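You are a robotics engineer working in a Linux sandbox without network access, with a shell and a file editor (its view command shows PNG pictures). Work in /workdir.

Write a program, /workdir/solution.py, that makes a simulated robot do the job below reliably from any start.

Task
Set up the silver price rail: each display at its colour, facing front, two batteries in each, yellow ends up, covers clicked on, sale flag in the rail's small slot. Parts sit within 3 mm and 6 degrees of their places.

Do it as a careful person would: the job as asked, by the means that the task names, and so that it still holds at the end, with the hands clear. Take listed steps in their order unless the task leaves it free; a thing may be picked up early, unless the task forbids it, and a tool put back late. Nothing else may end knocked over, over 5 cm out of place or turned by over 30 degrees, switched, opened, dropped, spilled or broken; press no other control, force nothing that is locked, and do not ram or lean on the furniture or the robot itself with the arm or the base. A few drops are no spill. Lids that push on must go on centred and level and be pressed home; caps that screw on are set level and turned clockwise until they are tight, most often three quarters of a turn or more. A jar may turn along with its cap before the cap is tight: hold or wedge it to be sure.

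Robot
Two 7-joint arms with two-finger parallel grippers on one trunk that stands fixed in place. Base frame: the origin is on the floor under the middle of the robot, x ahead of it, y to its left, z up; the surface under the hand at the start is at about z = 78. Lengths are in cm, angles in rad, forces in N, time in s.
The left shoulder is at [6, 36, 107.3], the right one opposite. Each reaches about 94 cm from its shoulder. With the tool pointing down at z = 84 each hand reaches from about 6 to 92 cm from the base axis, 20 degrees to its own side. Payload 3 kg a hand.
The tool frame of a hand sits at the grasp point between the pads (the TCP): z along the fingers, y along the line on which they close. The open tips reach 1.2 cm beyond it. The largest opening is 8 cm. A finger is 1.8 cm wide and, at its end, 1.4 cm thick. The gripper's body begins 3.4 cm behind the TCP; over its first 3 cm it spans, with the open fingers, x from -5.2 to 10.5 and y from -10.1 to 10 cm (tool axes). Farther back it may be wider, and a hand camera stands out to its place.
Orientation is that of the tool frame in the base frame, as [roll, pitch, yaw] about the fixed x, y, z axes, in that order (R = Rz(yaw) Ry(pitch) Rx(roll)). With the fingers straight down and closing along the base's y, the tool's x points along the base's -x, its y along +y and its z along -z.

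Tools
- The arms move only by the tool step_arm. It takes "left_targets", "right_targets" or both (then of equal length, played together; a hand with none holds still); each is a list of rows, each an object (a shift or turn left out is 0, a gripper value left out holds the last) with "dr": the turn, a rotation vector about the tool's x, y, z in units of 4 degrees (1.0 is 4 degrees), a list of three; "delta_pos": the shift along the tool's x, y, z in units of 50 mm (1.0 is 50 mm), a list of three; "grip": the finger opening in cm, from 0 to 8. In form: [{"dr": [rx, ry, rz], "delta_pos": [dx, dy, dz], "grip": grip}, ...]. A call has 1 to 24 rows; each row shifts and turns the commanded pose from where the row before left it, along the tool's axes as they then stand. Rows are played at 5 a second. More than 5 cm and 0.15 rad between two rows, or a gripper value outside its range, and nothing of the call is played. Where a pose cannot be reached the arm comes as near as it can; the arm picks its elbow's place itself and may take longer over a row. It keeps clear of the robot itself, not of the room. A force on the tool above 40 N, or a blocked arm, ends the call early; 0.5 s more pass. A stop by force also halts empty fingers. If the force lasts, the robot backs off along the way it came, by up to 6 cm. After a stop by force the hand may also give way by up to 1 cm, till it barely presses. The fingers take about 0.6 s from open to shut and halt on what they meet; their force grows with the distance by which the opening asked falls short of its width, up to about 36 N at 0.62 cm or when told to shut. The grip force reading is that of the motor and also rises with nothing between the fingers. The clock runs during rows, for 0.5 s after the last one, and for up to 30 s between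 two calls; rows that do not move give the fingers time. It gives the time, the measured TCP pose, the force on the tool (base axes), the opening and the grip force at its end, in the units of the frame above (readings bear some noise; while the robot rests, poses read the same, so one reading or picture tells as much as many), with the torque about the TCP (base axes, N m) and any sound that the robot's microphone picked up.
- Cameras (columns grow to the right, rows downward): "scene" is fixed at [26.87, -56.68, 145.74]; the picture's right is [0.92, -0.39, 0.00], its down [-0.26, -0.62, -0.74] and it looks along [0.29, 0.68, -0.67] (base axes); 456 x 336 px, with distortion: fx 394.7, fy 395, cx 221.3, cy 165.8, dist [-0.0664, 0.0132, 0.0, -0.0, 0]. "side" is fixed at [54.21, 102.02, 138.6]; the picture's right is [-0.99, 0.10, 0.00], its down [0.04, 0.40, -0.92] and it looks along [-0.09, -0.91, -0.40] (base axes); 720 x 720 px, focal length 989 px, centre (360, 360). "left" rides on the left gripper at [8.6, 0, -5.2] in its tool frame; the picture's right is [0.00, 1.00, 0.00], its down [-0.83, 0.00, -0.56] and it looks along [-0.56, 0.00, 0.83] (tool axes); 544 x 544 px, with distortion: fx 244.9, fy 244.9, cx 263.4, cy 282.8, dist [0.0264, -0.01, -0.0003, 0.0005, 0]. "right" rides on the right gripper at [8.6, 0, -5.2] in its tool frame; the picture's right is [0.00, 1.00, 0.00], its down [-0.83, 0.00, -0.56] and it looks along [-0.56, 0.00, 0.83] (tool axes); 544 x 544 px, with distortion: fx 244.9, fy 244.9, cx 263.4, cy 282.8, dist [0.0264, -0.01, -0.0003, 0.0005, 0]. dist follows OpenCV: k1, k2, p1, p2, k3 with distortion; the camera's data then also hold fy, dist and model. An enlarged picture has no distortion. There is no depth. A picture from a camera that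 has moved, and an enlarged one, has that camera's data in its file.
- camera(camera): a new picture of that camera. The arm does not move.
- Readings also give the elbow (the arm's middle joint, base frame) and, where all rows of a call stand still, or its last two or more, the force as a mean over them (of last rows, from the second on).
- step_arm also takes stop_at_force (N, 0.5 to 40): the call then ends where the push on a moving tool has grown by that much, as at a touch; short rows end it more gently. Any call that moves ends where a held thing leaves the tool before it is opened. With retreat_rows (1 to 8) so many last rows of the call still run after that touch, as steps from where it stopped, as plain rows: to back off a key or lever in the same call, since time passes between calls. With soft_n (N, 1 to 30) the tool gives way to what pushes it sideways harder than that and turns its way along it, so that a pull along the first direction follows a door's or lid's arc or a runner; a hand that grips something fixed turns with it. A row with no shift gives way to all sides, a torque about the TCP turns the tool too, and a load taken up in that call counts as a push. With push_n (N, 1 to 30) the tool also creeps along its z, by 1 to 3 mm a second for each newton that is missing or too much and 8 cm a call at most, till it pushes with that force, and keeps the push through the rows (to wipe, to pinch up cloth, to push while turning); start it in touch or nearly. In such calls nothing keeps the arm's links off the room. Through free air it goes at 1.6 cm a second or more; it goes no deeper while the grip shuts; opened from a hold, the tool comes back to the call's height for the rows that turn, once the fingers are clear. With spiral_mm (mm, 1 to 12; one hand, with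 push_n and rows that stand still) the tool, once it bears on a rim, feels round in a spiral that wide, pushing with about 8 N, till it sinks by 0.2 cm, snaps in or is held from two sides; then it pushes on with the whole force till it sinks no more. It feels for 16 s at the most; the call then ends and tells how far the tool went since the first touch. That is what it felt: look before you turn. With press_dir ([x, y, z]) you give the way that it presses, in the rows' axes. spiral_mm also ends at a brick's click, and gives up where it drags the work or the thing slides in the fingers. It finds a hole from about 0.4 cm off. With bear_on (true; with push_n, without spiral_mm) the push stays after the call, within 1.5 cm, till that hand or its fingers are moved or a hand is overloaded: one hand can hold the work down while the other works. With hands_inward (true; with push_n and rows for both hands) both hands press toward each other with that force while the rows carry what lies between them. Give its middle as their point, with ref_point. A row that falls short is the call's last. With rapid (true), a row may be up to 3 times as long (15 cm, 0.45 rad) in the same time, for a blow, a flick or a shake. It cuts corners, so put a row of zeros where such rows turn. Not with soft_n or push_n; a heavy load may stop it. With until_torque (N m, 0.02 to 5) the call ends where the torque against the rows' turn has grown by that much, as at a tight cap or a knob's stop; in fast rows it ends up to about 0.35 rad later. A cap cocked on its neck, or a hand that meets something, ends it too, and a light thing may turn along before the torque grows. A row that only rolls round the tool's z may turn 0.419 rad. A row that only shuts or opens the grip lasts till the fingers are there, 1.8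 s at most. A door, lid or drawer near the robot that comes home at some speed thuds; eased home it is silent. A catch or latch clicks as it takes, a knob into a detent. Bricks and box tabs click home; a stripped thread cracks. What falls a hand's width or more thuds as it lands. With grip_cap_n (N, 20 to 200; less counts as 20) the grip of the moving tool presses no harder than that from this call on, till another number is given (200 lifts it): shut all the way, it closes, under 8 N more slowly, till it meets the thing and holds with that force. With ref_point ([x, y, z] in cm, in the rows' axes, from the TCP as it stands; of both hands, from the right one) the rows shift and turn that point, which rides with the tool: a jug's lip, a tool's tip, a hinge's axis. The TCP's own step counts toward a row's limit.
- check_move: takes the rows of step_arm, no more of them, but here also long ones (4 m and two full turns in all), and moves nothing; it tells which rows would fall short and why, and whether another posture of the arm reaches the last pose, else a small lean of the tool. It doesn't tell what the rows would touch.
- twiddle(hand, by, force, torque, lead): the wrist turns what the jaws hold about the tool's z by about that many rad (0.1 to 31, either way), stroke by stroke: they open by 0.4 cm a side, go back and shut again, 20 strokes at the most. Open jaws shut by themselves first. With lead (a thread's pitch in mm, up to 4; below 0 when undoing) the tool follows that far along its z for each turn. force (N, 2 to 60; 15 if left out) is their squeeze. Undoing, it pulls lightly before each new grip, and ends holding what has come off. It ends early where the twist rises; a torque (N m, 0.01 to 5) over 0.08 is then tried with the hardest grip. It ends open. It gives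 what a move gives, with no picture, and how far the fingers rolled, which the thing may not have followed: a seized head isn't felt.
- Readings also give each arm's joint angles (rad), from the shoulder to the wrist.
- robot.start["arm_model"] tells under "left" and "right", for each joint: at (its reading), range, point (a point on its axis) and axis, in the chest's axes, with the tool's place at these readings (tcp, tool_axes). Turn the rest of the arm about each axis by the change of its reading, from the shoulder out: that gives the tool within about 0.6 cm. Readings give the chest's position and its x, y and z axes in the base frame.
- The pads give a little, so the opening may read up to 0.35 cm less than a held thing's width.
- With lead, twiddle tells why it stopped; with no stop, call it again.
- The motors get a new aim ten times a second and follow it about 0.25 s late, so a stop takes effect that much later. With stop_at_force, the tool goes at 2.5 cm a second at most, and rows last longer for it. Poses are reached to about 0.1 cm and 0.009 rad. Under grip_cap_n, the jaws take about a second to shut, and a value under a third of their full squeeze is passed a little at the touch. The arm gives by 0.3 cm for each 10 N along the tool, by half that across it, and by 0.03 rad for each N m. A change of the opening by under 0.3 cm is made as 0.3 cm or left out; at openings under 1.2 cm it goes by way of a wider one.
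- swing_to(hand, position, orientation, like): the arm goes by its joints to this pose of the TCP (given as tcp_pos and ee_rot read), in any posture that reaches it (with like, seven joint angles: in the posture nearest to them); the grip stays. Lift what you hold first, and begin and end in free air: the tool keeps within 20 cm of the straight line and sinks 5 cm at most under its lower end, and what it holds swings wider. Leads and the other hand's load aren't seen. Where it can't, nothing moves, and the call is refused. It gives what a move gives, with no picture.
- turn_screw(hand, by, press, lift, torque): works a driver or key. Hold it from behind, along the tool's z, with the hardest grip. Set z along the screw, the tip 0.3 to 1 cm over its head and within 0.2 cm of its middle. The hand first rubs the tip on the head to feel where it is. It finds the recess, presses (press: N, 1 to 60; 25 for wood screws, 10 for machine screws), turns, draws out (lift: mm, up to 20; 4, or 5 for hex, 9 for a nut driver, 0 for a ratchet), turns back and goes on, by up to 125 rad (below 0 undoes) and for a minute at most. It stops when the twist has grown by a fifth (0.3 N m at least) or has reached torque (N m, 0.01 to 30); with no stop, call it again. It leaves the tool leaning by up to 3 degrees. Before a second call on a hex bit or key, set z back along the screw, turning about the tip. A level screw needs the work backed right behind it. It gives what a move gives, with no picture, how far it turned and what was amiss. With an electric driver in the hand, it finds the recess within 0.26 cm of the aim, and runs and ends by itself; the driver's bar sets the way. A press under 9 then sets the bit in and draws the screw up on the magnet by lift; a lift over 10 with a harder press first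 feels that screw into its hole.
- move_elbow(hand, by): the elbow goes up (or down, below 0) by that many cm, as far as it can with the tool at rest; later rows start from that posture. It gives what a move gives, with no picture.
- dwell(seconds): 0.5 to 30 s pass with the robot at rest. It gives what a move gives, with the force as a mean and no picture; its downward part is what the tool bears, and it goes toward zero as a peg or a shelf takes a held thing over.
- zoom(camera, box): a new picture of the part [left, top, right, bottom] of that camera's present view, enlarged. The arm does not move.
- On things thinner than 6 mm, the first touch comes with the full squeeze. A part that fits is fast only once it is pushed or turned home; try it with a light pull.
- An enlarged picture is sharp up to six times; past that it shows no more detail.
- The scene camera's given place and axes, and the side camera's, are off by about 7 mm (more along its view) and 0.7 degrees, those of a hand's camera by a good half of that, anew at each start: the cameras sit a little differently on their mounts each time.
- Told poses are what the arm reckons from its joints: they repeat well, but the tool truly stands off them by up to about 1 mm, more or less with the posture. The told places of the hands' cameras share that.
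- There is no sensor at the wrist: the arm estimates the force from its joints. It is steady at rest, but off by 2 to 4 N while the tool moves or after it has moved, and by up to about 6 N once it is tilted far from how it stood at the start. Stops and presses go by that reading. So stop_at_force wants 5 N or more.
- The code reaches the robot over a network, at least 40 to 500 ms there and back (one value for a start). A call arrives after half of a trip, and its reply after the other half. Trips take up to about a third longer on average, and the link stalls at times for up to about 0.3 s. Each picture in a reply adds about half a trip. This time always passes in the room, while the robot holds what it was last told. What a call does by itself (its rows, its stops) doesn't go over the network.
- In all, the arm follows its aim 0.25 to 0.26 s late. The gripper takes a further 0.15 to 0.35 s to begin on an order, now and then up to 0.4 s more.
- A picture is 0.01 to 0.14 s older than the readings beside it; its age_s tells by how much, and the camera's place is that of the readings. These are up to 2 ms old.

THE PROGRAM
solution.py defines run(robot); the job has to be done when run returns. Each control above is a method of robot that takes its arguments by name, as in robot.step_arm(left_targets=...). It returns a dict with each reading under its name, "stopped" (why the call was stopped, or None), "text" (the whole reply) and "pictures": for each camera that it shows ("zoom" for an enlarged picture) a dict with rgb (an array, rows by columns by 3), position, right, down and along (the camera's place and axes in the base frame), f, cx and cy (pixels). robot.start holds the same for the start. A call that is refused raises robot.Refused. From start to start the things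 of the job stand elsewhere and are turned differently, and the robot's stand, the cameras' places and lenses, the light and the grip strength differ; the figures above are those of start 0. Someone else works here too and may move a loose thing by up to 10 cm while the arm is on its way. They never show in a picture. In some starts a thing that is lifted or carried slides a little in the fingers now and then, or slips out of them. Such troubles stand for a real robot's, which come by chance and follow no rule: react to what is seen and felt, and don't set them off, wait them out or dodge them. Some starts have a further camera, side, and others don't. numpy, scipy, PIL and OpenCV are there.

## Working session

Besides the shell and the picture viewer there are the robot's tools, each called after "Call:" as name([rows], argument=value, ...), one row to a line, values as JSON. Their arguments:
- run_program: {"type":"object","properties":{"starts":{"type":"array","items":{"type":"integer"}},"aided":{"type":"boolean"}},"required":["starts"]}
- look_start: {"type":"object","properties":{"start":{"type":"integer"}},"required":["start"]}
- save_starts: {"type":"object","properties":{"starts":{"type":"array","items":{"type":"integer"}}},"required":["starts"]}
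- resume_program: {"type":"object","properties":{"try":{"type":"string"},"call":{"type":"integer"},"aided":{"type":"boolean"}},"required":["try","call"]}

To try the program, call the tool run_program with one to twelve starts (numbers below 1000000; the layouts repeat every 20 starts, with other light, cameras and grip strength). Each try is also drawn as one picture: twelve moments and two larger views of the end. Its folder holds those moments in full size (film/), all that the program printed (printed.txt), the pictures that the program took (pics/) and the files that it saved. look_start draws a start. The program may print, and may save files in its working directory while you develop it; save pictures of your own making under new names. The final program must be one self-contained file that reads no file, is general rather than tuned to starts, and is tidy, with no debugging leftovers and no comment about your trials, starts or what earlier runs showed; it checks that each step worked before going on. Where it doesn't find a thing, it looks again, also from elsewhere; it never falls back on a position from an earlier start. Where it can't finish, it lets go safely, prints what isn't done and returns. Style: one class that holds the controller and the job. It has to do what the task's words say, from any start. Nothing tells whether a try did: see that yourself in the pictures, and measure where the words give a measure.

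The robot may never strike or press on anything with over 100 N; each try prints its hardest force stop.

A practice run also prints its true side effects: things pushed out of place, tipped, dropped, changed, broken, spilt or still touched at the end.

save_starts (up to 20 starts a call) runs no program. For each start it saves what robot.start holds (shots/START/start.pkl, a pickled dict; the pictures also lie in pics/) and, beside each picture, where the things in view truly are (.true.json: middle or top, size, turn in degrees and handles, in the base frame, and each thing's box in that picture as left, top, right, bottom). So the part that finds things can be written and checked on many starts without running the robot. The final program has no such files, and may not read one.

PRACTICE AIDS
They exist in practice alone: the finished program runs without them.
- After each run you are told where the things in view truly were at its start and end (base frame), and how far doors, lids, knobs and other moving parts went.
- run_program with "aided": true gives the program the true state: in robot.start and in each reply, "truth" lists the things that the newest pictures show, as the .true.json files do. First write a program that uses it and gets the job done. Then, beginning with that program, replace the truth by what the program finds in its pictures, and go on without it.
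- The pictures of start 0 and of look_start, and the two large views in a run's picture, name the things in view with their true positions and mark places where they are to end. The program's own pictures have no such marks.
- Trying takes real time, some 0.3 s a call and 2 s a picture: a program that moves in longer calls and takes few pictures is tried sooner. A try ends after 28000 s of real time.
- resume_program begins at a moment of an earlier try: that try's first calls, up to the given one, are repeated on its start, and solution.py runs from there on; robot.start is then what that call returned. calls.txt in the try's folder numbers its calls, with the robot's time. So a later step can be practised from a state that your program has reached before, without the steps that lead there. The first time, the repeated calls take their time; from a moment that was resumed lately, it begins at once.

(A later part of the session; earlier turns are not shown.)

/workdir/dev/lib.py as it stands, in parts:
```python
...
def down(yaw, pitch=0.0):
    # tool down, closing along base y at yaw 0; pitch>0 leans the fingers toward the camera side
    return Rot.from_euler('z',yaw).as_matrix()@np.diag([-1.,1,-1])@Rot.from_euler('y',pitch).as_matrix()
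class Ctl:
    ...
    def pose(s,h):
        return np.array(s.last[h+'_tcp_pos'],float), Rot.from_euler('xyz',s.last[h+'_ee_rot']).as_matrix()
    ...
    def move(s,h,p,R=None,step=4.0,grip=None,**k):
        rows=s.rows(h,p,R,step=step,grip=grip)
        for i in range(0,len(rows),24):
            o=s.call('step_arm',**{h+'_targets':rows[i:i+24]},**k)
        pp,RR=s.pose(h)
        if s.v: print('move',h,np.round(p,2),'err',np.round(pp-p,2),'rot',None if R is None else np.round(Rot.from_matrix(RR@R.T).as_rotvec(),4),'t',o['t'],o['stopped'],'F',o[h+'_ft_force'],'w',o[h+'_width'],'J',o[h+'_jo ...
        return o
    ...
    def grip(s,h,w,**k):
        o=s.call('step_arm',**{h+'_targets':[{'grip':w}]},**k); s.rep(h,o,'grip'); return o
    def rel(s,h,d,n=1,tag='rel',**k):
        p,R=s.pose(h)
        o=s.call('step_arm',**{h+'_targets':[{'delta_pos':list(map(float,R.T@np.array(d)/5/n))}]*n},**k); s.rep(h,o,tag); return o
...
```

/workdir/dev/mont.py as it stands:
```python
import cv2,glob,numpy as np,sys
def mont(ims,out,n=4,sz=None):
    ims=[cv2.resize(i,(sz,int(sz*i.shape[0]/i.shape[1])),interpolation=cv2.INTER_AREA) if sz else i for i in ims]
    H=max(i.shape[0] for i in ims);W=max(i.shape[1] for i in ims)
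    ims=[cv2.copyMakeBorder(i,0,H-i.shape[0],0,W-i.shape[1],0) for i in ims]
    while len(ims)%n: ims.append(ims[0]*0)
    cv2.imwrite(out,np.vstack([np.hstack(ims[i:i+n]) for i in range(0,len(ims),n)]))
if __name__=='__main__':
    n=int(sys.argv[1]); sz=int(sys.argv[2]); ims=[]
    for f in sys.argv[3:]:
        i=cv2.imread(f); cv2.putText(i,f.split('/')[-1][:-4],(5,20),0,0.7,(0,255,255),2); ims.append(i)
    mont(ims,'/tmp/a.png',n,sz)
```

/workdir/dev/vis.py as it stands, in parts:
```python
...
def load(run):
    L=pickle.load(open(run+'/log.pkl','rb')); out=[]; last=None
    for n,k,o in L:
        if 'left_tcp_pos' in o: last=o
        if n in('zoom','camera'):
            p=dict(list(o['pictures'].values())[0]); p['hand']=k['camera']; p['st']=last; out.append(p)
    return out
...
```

```bash
cd /workdir && ls runs/005_start0/pics runs/006_start0/pics runs/008_start0/pics runs/009_start0/pics runs/011_start0/pics runs/013_start0/pics runs/003_start0/pics runs/002_start0/pics | grep -v json | tr '\n' ' '
```

```text
runs/002_start0/pics: 000_left.png 000_right.png 000_scene.png 000_side.png 003_right.png 006_right.png 007_zoom.png 009_right.png 010_zoom.png 012_right.png 014_zoom.png 016_right.png 017_zoom.png 021_right.png 022_zoom.png  runs/003_start0/pics: 000_left.png 000_right.png 000_scene.png 000_side.png 004_zoom.png 006_zoom.png 007_zoom.png 009_zoom.png 010_zoom.png 014_zoom.png 015_zoom.png 019_zoom.png 020_zoom.png 021_zoom.png 023_zoom.png 024_zoom.png 029_zoom.png 030_zoom.png 032_zoom.png 033_zoom.png  runs/005_start0/pics: 000_left.png 000_right.png 000_scene.png 000_side.png 006_zoom.png 008_zoom.png 011_zoom.png 013_zoom.png 015_zoom.png 017_zoom.png 020_zoom.png 022_zoom.png 024_zoom.png 026_zoom.png 029_zoom.png 031_zoom.png 033_zoom.png 035_zoom.png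 038_zoom.png 040_zoom.png 042_zoom.png 044_zoom.png 047_zoom.png 049_zoom.png 051_zoom.png 053_zoom.png 056_zoom.png 058_zoom.png 060_zoom.png 062_zoom.png 065_zoom.png 067_zoom.png  runs/006_start0/pics: 000_left.png 000_right.png 000_scene.png 000_side.png 006_right.png 008_right.png 013_right.png 015_right.png 019_right.png 022_right.png  runs/008_start0/pics: 070_zoom.png 074_zoom.png 122_right.png 126_right.png 129_right.png  runs/009_start0/pics: 136_zoom.png 138_zoom.png 140_zoom.png 144_zoom.png 146_right.png 149_right.png 153_right.png 159_right.png  runs/011_start0/pics: 192_zoom.png 194_zoom.png 199_right.png  runs/013_start0/pics: 203_right.png 214_right.png 218_right.png 221_right.png 224_right.png 226_right.png 268_zoom.png 272_right.png 
```

```bash
cd /workdir && python3 dev/mont.py 4 460 runs/002_start0/pics/0{03,06,09,12,16,21}_right.png runs/006_start0/pics/0{06,08,13,15,19,22}_right.png && cp /tmp/a.png /tmp/a1.png; python3 dev/mont.py 4 460 runs/008_start0/pics/*.png runs/009_start0/pics/1{36,40,46,49,53,59}*.png runs/011_start0/pics/192*.png; cp /tmp/a.png /tmp/a2.png
```

```text
(no output)
```

View /tmp/a1.png

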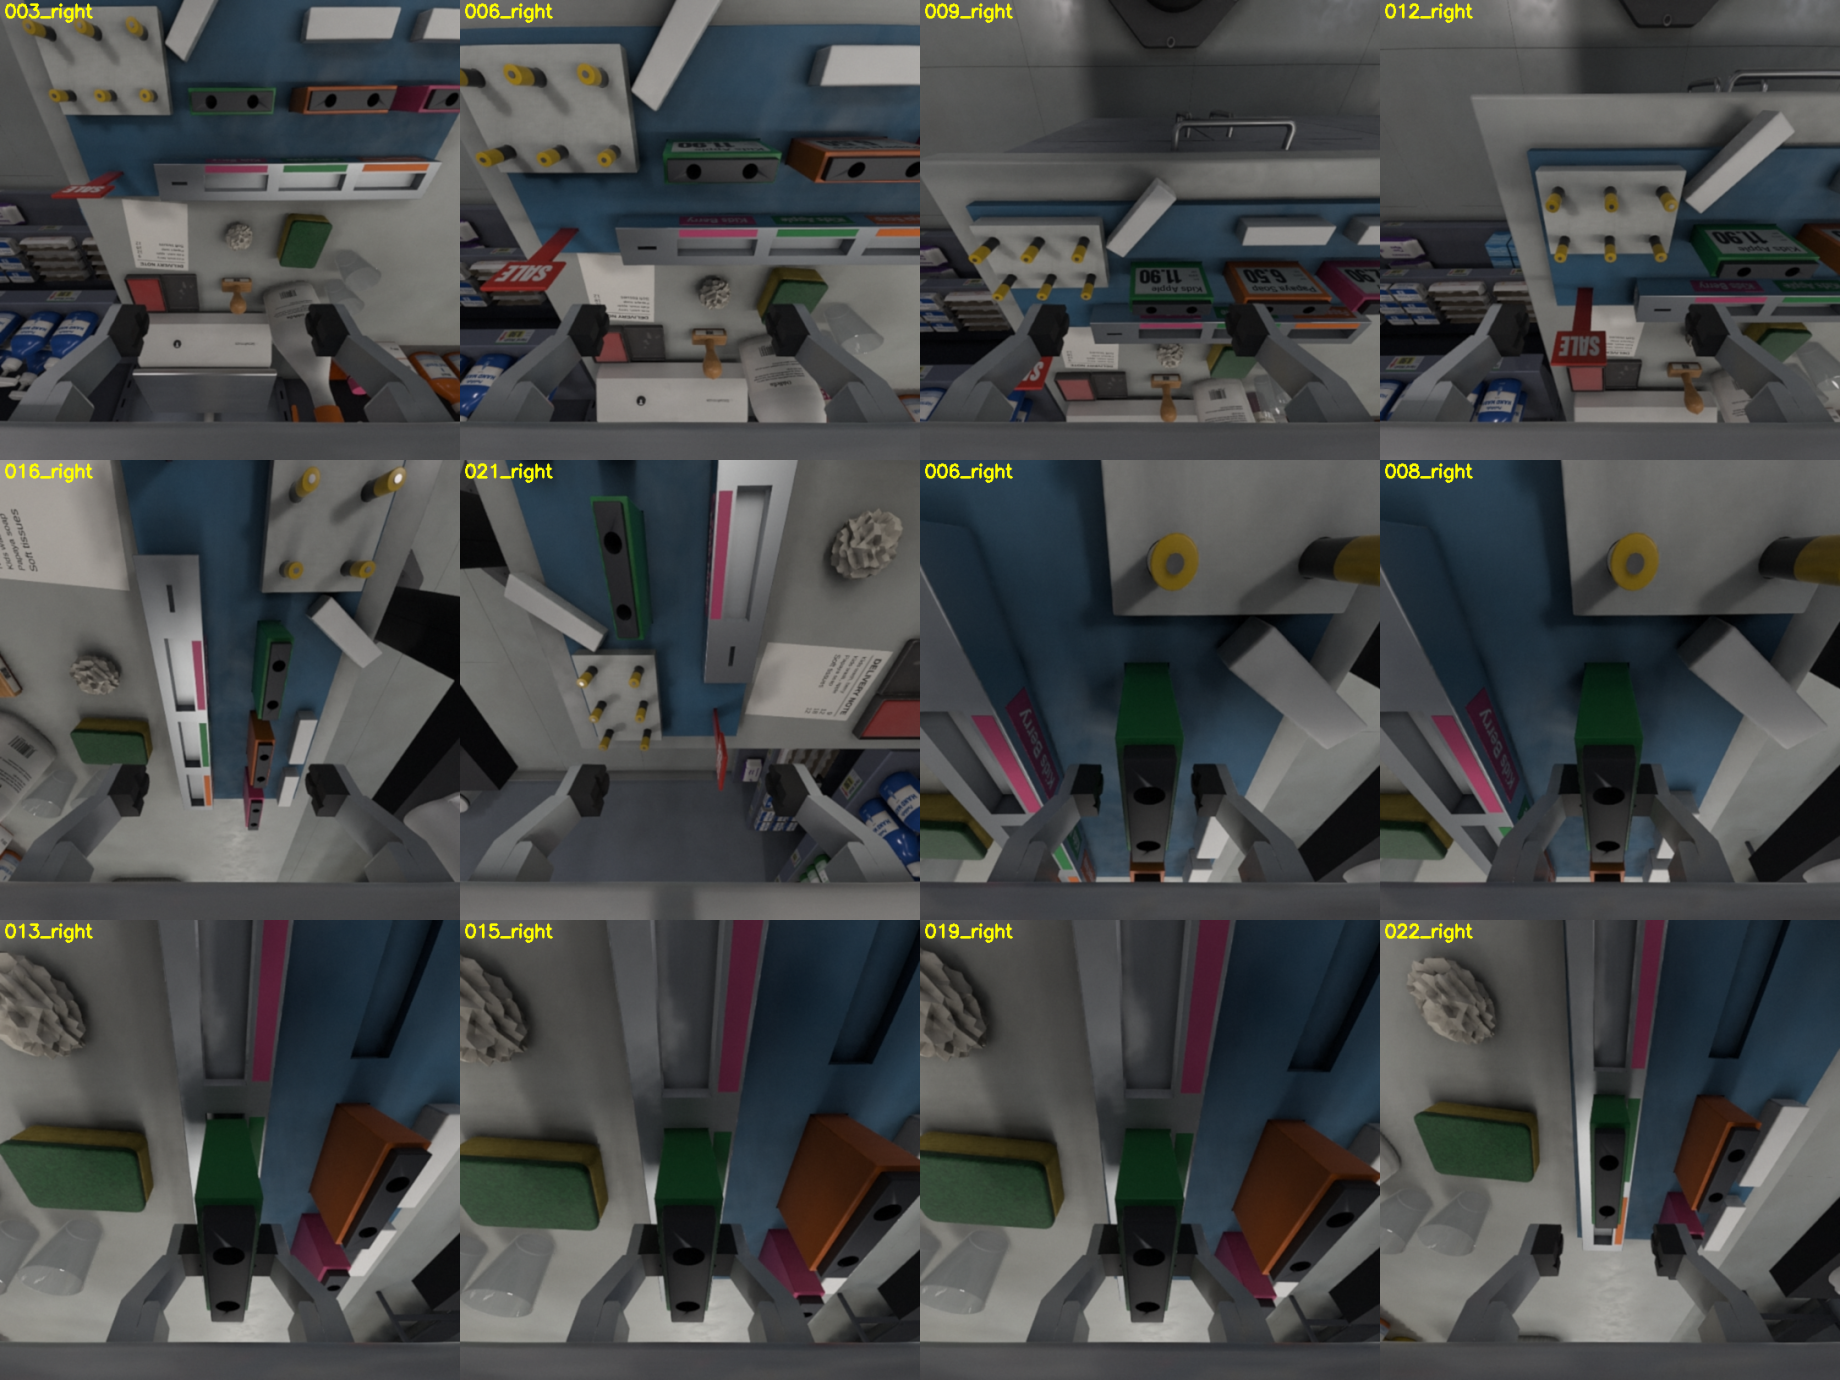

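View /tmp/a2.png

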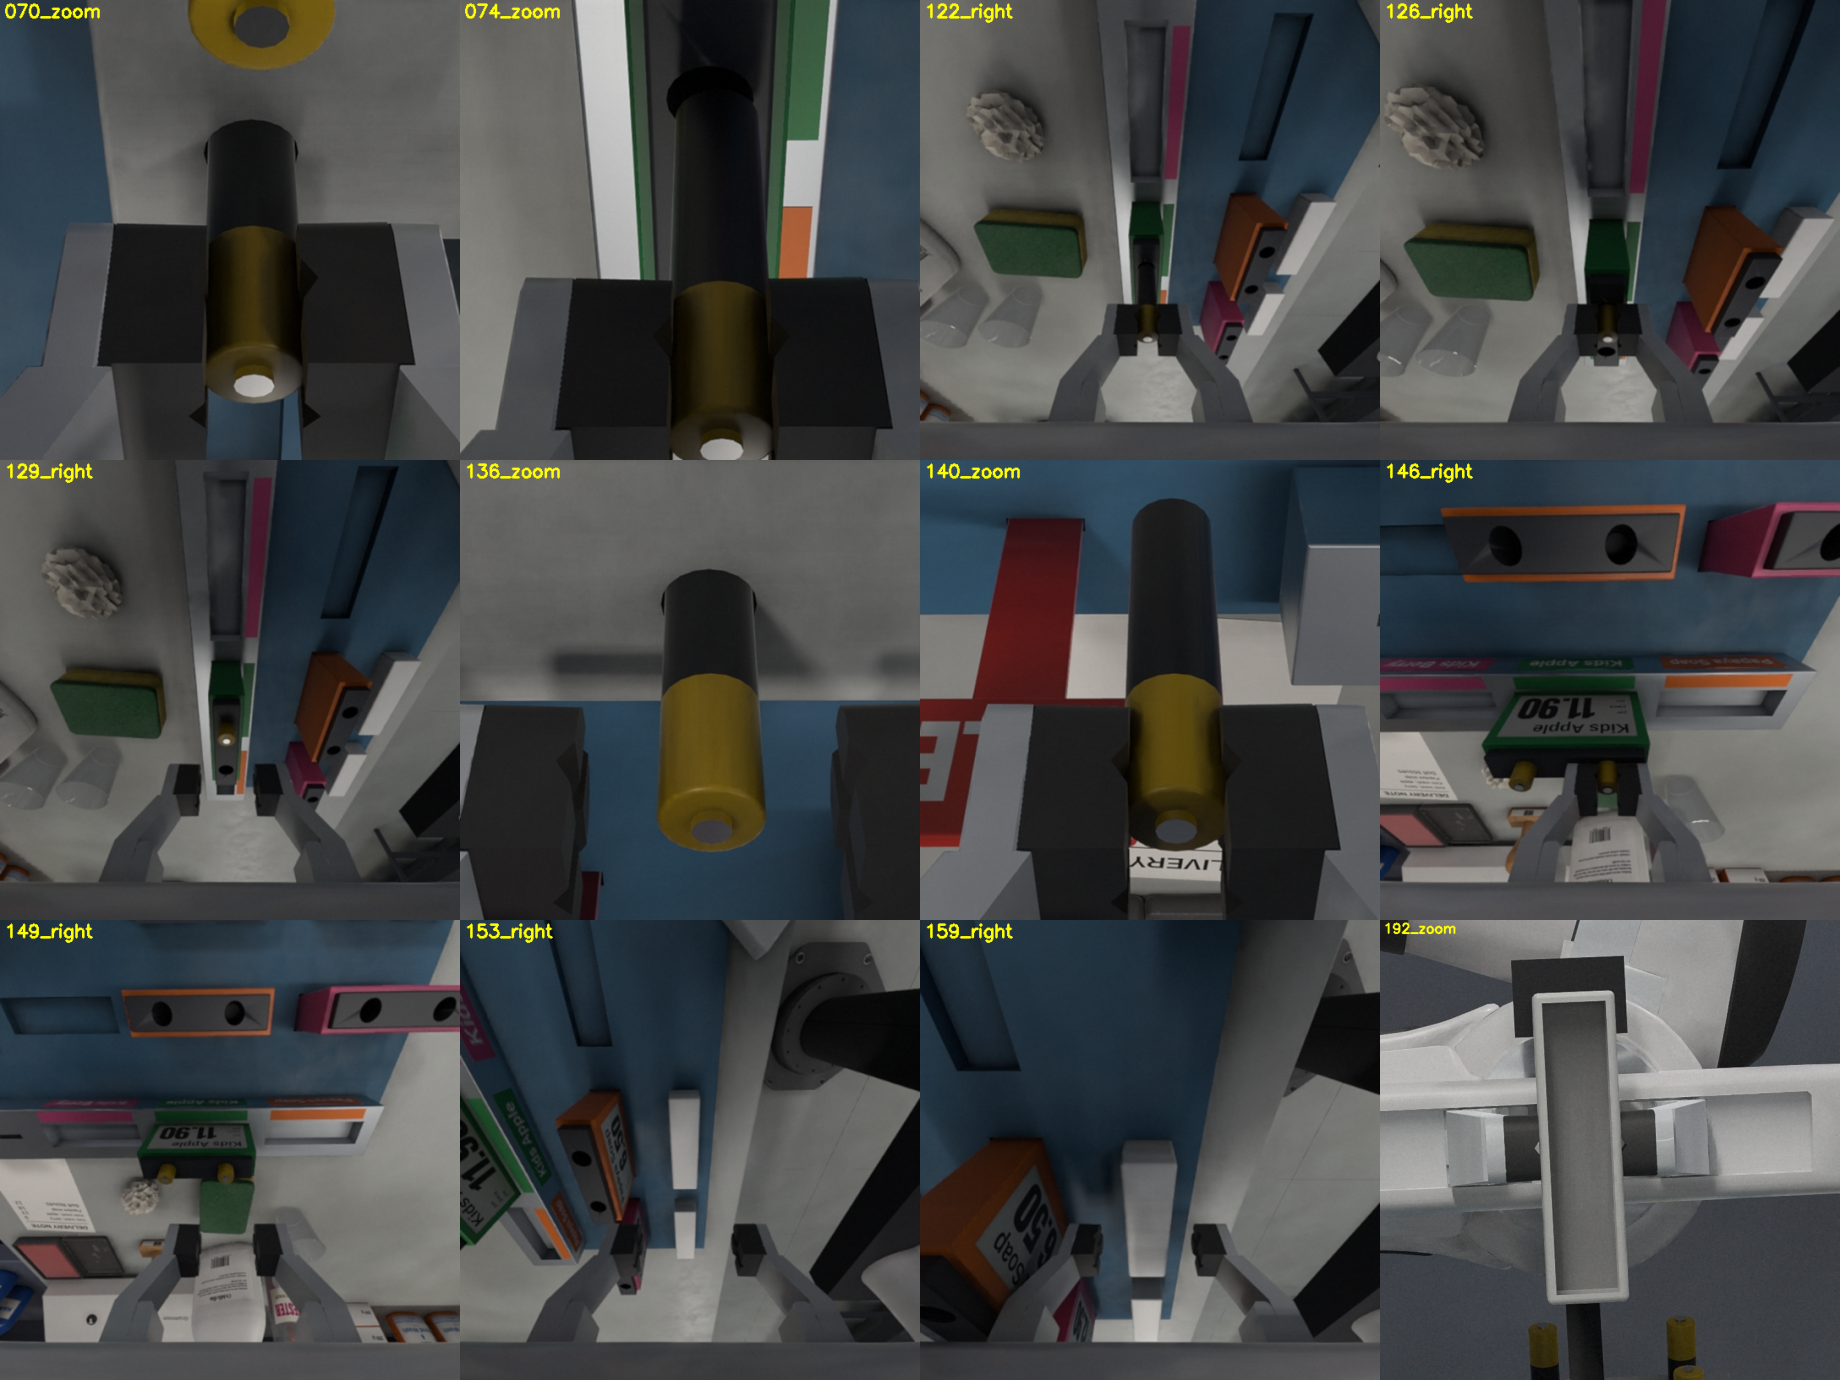

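```bash
cd /workdir && python3 - <<'E'
import json,glob,pickle,numpy as np
for s in range(20):
    T={}
    for f in glob.glob(f'shots/{s}/pics/*.true.json'):
        for t in json.load(open(f))['things']:
            if 'centre' in t: T[(t['name'],tuple(t['centre']))]=t
    fl=[t for t in T.values() if t['name']=='sale flag'][0]; b=[t for t in T.values() if t['name']=='battery']
    xr=max(t['centre'][0] for t in b)+9.5; yr=max(t['centre'][1] for t in b)+17
    st=pickle.load(open(f'shots/{s}/start.pkl','rb'))
    print(s,(xr,yr),[(round(t['centre'][0]-xr,1),round(t['centre'][1]-yr,1),(t['yaw']+90+90)%180-90) for t in T.values() if t['name']=='battery cover'],np.round(st['left_tcp_pos']),np.round(st['right_tcp_pos']),'side' in st['pictures'])
print(sorted({t['name'] for t in T.values()}))
print({k:v for k,v in st['pictures']['right'].items() if k!='rgb'})
print([k for k in st])
E
```

```text
0 (62.5, 1.0) [(-15.0, 3.1, 0.0), (-16.4, -11.5, 52.0), (-15.0, 14.5, 0.0)] [ 49.  25. 108.] [ 62. -21. 108.] True
1 (62.5, 16.0) [(-15.0, 3.1, 0.0), (-15.0, -8.3, 0.0), (-16.5, 17.1, 22.0)] [ 38.  36. 104.] [ 65.  -6. 114.] True
2 (52.5, 6.0) [(-16.7, 2.6, -27.0), (-15.0, -8.3, 0.0), (-14.7, 15.4, -15.0)] [ 53.  32. 114.] [ 54.  -9. 107.] True
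3 (57.5, 1.0) [(-13.4, 0.8, 14.0), (-13.3, -10.9, -3.0), (-15.0, 14.5, 0.0)] [ 57.  27. 114.] [ 61. -21. 114.] True
4 (62.5, 6.0) [(-15.0, 3.1, 0.0), (-15.0, -8.3, 0.0), (-16.2, 12.7, -46.0)] [ 58.  38. 111.] [ 56. -13. 104.] True
5 (57.5, 16.0) [(-15.0, 3.1, 0.0), (-15.0, -8.3, 0.0), (-15.0, 14.5, 0.0)] [ 54.  40. 109.] [ 49.  -0. 108.] True
6 (57.5, 16.0) [(-16.6, 5.1, 64.0), (-14.4, -9.9, -18.0), (-15.0, 14.5, 0.0)] [ 49.  48. 107.] [ 53.  -1. 107.] True
7 (72.5, 1.0) [(-15.0, 3.1, 0.0), (-14.5, -11.0, -6.0), (-15.0, 14.5, 0.0)] [ 59.  31. 113.] [ 49. -18. 112.] True
8 (62.5, 11.0) [(-15.0, 3.1, 0.0), (-15.0, -8.3, 0.0), (-14.7, 17.0, -11.0)] [ 48.  28. 106.] [ 65. -11. 113.] True
9 (67.5, 1.0) [(-15.0, 3.1, 0.0), (-15.0, -8.3, 0.0), (-16.5, 15.1, 61.0)] [ 52.  25. 112.] [ 54. -24. 110.] True
10 (57.5, 16.0) [(-15.0, 3.1, 0.0), (-15.0, -8.3, 0.0), (-16.1, 15.8, -2.0)] [ 52.  39. 107.] [ 59.  -6. 113.] True
11 (52.5, 11.0) [(-15.0, 3.1, 0.0), (-15.0, -8.3, 0.0), (-15.0, 14.5, 0.0)] [ 53.  38. 106.] [ 63. -15. 113.] True
12 (57.5, 6.0) [(-16.4, 2.3, 25.0), (-15.0, -8.3, 0.0), (-15.0, 14.5, 0.0)] [ 43.  30. 112.] [ 63. -24. 106.] True
13 (52.5, 11.0) [(-15.0, 3.1, 0.0), (-15.0, -8.3, 0.0), (-16.4, 16.3, -86.0)] [ 49.  32. 105.] [ 41.  -6. 109.] True
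14 (72.5, 6.0) [(-16.9, 1.8, 35.0), (-15.0, -8.3, 0.0), (-15.0, 14.5, 0.0)] [ 45.  28. 113.] [ 49. -15. 109.] True
15 (67.5, 6.0) [(-15.0, 3.1, 0.0), (-15.0, -8.3, 0.0), (-15.0, 14.5, 0.0)] [ 52.  32. 107.] [ 64. -22. 114.] True
16 (67.5, 11.0) [(-15.0, 3.1, 0.0), (-15.0, -8.3, 0.0), (-15.0, 14.5, 0.0)] [ 49.  34. 114.] [ 41.  -6. 108.] True
17 (57.5, 11.0) [(-15.0, 3.1, 0.0), (-15.0, -8.3, 0.0), (-15.0, 14.5, 0.0)] [ 48.  28. 104.] [ 65.  -6. 112.] True
18 (67.5, 11.0) [(-15.0, 3.1, 0.0), (-15.0, -8.3, 0.0), (-15.0, 14.5, 0.0)] [ 57.  30. 110.] [ 41.  -6. 107.] True
19 (57.5, 11.0) [(-15.0, 3.1, 0.0), (-15.0, -8.3, 0.0), (-15.0, 14.5, 0.0)] [ 46.  35. 110.] [ 41.  -5. 105.] True
['battery', 'battery cover', 'crumpled paper', 'parts board', 'price display', 'price rail', 'sale flag']
{'position': array([ 31.97,  -5.37, 110.59]), 'right': array([1.e-04, 1.e+00, 2.e-04]), 'down': array([ 8.267e-01, -2.000e-04,  5.626e-01]), 'along': array([ 5.626e-01,  1.000e-04, -8.268e-01]), 'f': 244.9, 'cx': 263.4, 'cy': 282.8, 'fy': 244.9, 'dist': array([ 0.0264, -0.01  , -0.0003,  0.0005,  0.    ]), 'model': 'radial', 'age_s': 0.047}
['stopped', 'text', 't', 'left_tcp_pos', 'left_ee_rot', 'left_ft_force', 'left_wrist_torque', 'left_width', 'left_grasp_force', 'left_joint angles', 'left_elbow', 'right_tcp_pos', 'right_ee_rot', 'right_ft_force', 'right_wrist_torque', 'right_width', 'right_grasp_force', 'right_joint angles', 'right_elbow', 'chest position', 'chest axes', 'pictures', 'arm_model']
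```

```bash
cd /workdir && python3 - <<'E'
import pickle
L=pickle.load(open('runs/006_start0/log.pkl','rb'))
for n,k,o in L[:24]:
    T=o.get('truth')
    print(n,o.get('t'),o.get('right_tcp_pos'),None if T is None else (len(T),[t['centre'] for t in T if t['name']=='price display']))
print(L[8][2]['text'])
print(L[6][2]['text'])
E
```

```text
step_arm 2.0 [62.23, -21.25, 108.4] (16, [[53.5, 4.1, 82.0], [53.5, -7.3, 82.0], [53.5, 15.5, 82.0]])
step_arm 5.2 [53.51, -7.3, 100.0] (16, [[53.5, 4.1, 82.0], [53.5, -7.3, 82.0], [53.5, 15.5, 82.0]])
step_arm 6.7 [53.45, -7.26, 87.97] (16, [[53.5, 4.1, 82.0], [53.5, -7.3, 82.0], [53.5, 15.5, 82.0]])
step_arm 7.7 [53.5, -7.25, 84.1] (16, [[53.5, 4.1, 82.0], [53.5, -7.3, 82.0], [53.5, 15.5, 82.0]])
camera None None (16, [[53.5, 4.1, 82.0], [53.5, -7.3, 82.0], [53.5, 15.5, 82.0]])
step_arm 9.5 [53.52, -7.33, 84.08] (16, [[53.5, 4.1, 82.0], [53.5, -7.3, 82.0], [53.5, 15.5, 82.0]])
camera None None (16, [[53.5, 4.1, 82.0], [53.5, -7.3, 82.0], [53.5, 15.5, 82.0]])
step_arm 11.1 [53.4, -7.33, 89.97] (16, [[53.5, 4.1, 82.0], [53.4, -7.3, 87.9], [53.5, 15.5, 82.0]])
step_arm 12.7 [62.58, 3.53, 90.0] (16, [[53.5, 4.1, 82.0], [62.6, 3.5, 87.9], [53.5, 15.5, 82.0]])
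step_arm 13.7 [62.49, 3.58, 88.34] (16, [[53.5, 4.1, 82.0], [62.5, 3.6, 86.3], [53.5, 15.5, 82.0]])
camera None None (16, [[53.5, 4.1, 82.0], [62.4, 3.5, 86.3], [53.5, 15.5, 82.0]])
step_arm 16.0 [62.5, 3.53, 86.46] (16, [[53.5, 4.1, 82.0], [62.5, 3.5, 84.4], [53.5, 15.5, 82.0]])
camera None None (16, [[53.5, 4.1, 82.0], [62.5, 3.5, 84.4], [53.5, 15.5, 82.0]])
step_arm 33.9 [62.27, 3.41, 86.42] (16, [[53.5, 4.1, 82.0], [62.2, 3.4, 84.4], [53.5, 15.5, 82.0]])
camera None None (16, [[53.5, 4.1, 82.0], [62.2, 3.4, 84.4], [53.5, 15.5, 82.0]])
step_arm 36.2 [62.27, 3.39, 86.41] (16, [[53.5, 4.1, 82.0], [62.2, 3.4, 84.4], [53.5, 15.5, 82.0]])
step_arm 37.6 [62.34, 3.36, 91.96] (16, [[53.5, 4.1, 82.0], [62.2, 3.4, 84.4], [53.5, 15.5, 82.0]])
camera None None (16, [[53.5, 4.1, 82.0], [62.2, 3.4, 84.4], [53.5, 15.5, 82.0]])
t: 12.7
left_tcp_pos: [44.93, 45.01, 112.02]
left_ee_rot: [-3.141, 0.002, -3.141]
left_ft_force: [-0.2, 1.5, 0.1]
left_wrist_torque: [-0.01, -0.09, 0.01]
left_width: 8.0
left_grasp_force: 0.0
left_joint angles: [-0.054, -0.496, -0.152, 2.435, -0.077, 1.197, -0.161]
left_elbow: [-1.89, 36.8, 139.01]
right_tcp_pos: [62.58, 3.53, 90.0]
right_ee_rot: [-3.138, -0.002, -1.571]
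right_ft_force: [-1.6, -2.1, 0.9]
right_wrist_torque: [0.04, -0.36, 0.03]
right_width: 2.2
right_grasp_force: 35.7
right_joint angles: [0.401, 0.635, 0.25, 1.623, -0.192, 0.906, -0.848]
right_elbow: [28.41, -24.3, 128.01]
right joints allow a turn about the tool's z of: [3.491, -3.142]
chest position: [-0.03, -0.01, 107.31]
chest axes: [[1.0, 0.0001, 0.0001], [-0.0001, 1.0, 0.0002], [-0.0001, -0.0002, 1.0]]
taken
```

```bash
cd /workdir && cat > dev/e2.py <<'E'
SH={'left':np.array([6,36.]),'right':np.array([6,-36.])}
class Job(Ctl):
    def __init__(s,r):
        super().__init__(r); s.v=False; s.T={}; s.held=None; s.hand=None; s.upd(r.start,'start')
    def upd(s,o,tag):
        for t in o.get('truth',[]):
            if 'centre' not in t or 'yaw' not in t: continue
            c=np.array(t['centre']); same=[k for k in s.T if k[0]==t['name']]
            cnt=sum(1 for u in o['truth'] if u['name']==t['name'])
            key=(t['name'],[i for i,u in enumerate([u for u in o['truth'] if u['name']==t['name']]) if u is t][0])
            old=s.T.get(key); s.T[key]=t
            if old is None: continue
            if s.held and key==s.held[1]:
                p,R=s.pose(s.held[0]); rel=R.T@(c-p)
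                if s.rel0 is not None and (np.linalg.norm(rel-s.rel0[0])>0.2 or abs(t['tilt']-s.rel0[1])>1.5):
                    print('!! IN HAND',key,tag,'t',o.get('t'),np.round(s.rel0[0],2),'->',np.round(rel,2),t['centre'],t['yaw'],t['tilt'],'w',o.get(s.held[0]+'_width'),'tcp',np.round(p,1),o.get('stopped'),o.get('heard'))
                    s.rel0=(rel,t['tilt'])
                if s.rel0 is None: s.rel0=(rel,t['tilt'])
            elif np.linalg.norm(c-old['centre'])>0.25 and key!=getattr(s,'just',None):
                print('!! MOVED',key,tag,'t',o.get('t'),old['centre'],old['yaw'],'->',t['centre'],t['yaw'],t['tilt'],'L',s.last['left_tcp_pos'],'R',s.last['right_tcp_pos'],o.get('heard'))
    def call(s,name,**k):
        o=super().call(name,**k); s.upd(o,s.tag)
        if o.get('stopped') and 'stop_at_force' not in k: print('   stopped',s.tag,o['stopped'])
        return o
    def c(s,key): return np.array(s.T[key]['centre'])
    def keys(s,n): return [k for k in s.T if k[0]==n]
    def use(s,*pts):
        d={h:max(np.linalg.norm(np.array(p)[:2]-SH[h]) for p in pts) for h in SH}
        h=s.hand if s.hand and d[s.hand]<74 else min(d,key=d.get)
        if h!=s.hand:
            o='left' if h=='right' else 'right'; p,_=s.pose(o); s.tag='park'
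            s.move(o,[p[0],p[1],max(p[2],104)]); s.move(o,[38,45*np.sign(SH[o][1]),110],down(0))
        s.hand=h; return h
    def carry(s,h,key,yaw,zg,opening,goal,yaw2,hover,sink,zc,name):
        s.tag=name+' approach'; Y=down(yaw(key))
        for i in range(3):
            c=s.c(key); Y=down(yaw(key)); s.move(h,[c[0],c[1],95],Y,grip=opening)
            if np.linalg.norm(s.c(key)-c)>.3: continue
            s.move(h,[c[0],c[1],zg+4],Y)
            if np.linalg.norm(s.c(key)-c)>.3: s.move(h,[c[0],c[1],95],Y); continue
            break
        s.tag=name+' down'; s.move(h,[c[0],c[1],zg],Y,stop_at_force=10)
        s.tag=name+' grip'; s.held=(h,key); s.rel0=None; o=s.grip(h,0); w=o[h+'_width']
        s.tag=name+' lift'; s.move(h,[c[0],c[1],zg+2.5],Y); s.move(h,[c[0],c[1],zc],Y)
        s.tag=name+' carry'; Y=down(yaw2); g=goal(); s.move(h,[g[0],g[1],zc],Y)
        s.tag=name+' hover'; ok=False
        if s.last[h+'_width']>w-.25:
          for a in range(4):
            for i in range(2):
                g=goal(); p,_=s.pose(h); s.move(h,p+g+[0,0,hover]-s.c(key),Y)
            s.tag=name+' insert'; s.move(h,s.pose(h)[0]-[0,0,sink],Y,step=.5,stop_at_force=7)
            ok=s.c(key)[2]-g[2]<hover-sink*.6
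            if ok: break
        else: print('LOST',name,s.T[key]['centre'],s.T[key]['yaw'],s.T[key]['tilt'])
        if ok and 'cover' in name:
            s.tag=name+' press'; s.held=None; s.just=key; n=0
            for i in range(8):
                o=s.rel(h,[0,0,-.8 if i==0 else -.25],2); n+=1
                if o.get('heard') or o[h+'_ft_force'][2]>34 or o['stopped']: break
            print('   press',n,o.get('heard'),o[h+'_ft_force'],o['stopped']); s.rel(h,[0,0,.25*n+.4],2)
        s.tag=name+' release'; s.held=None; s.just=key; s.grip(h,w+1.2); p,_=s.pose(h); s.move(h,[p[0],p[1],95],Y); s.just=None
        print(name,h,'ok' if ok else 'FAIL','tries',a+1 if ok else '-',np.round(s.c(key)-goal(),1),s.T[key]['tilt'],'t',s.last['t'])
def run(robot):
    s=Job(robot); s.tag='init'
    s.move('right',[30,-45,112],down(0)); s.move('left',[38,45,110],down(0)); s.call('camera',camera='scene')
    print({k:v['centre'] for k,v in s.T.items()})
    rail=('price rail',0)
    D=sorted(s.keys('price display'),key=lambda k:s.c(k)[1])
    fy=lambda h:np.pi/2 if h=='right' else -np.pi/2
    for k,dy in zip(D,(2.5,12.5,-7.5)):
        goal=lambda:s.c(rail)+[0,dy,3.5]; h=s.use(s.c(k),goal())
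        s.carry(h,k,lambda k:fy(h),84.7,4.5,goal,fy(h),1.9,2.0,95,'display')
    B=sorted(s.keys('battery'),key=lambda k:(s.c(k)[1],-s.c(k)[0]))
    bores=[(k,d) for k in sorted(D,key=lambda k:s.c(k)[1]) for d in(-2,2)]
    for b,(k,d) in zip(B,bores):
        goal=lambda:s.c(k)+[0,d,2.2]; h=s.use(s.c(b),goal())
        s.carry(h,b,lambda k:0,83.7,3,goal,0,3.9,3.2,93,'battery')
    C=sorted(s.keys('battery cover'),key=lambda k:s.c(k)[1])
    for c,k in zip(C,sorted(D,key=lambda k:s.c(k)[1])):
        goal=lambda:s.c(k)+[0,0,3.8]; h=s.use(s.c(c),goal())
        def yaw(k):
            y=s.T[k]['yaw']; y=(y+45)%180-45 if h=='right' else (y+135)%180-135
            return np.radians(y)
        s.carry(h,c,yaw,80.85,4,goal,fy(h),1.9,1.9,93,'cover')
    f=('sale flag',0); goal=lambda:s.c(rail)+[0,-15,4.9]; h=s.use(s.c(f),goal())
    s.carry(h,f,lambda k:fy(h),87.5,3,goal,fy(h),2.4,2.4,93,'flag')
E
cat dev/lib.py dev/e2.py > solution.py
```

```text
(no output)
```

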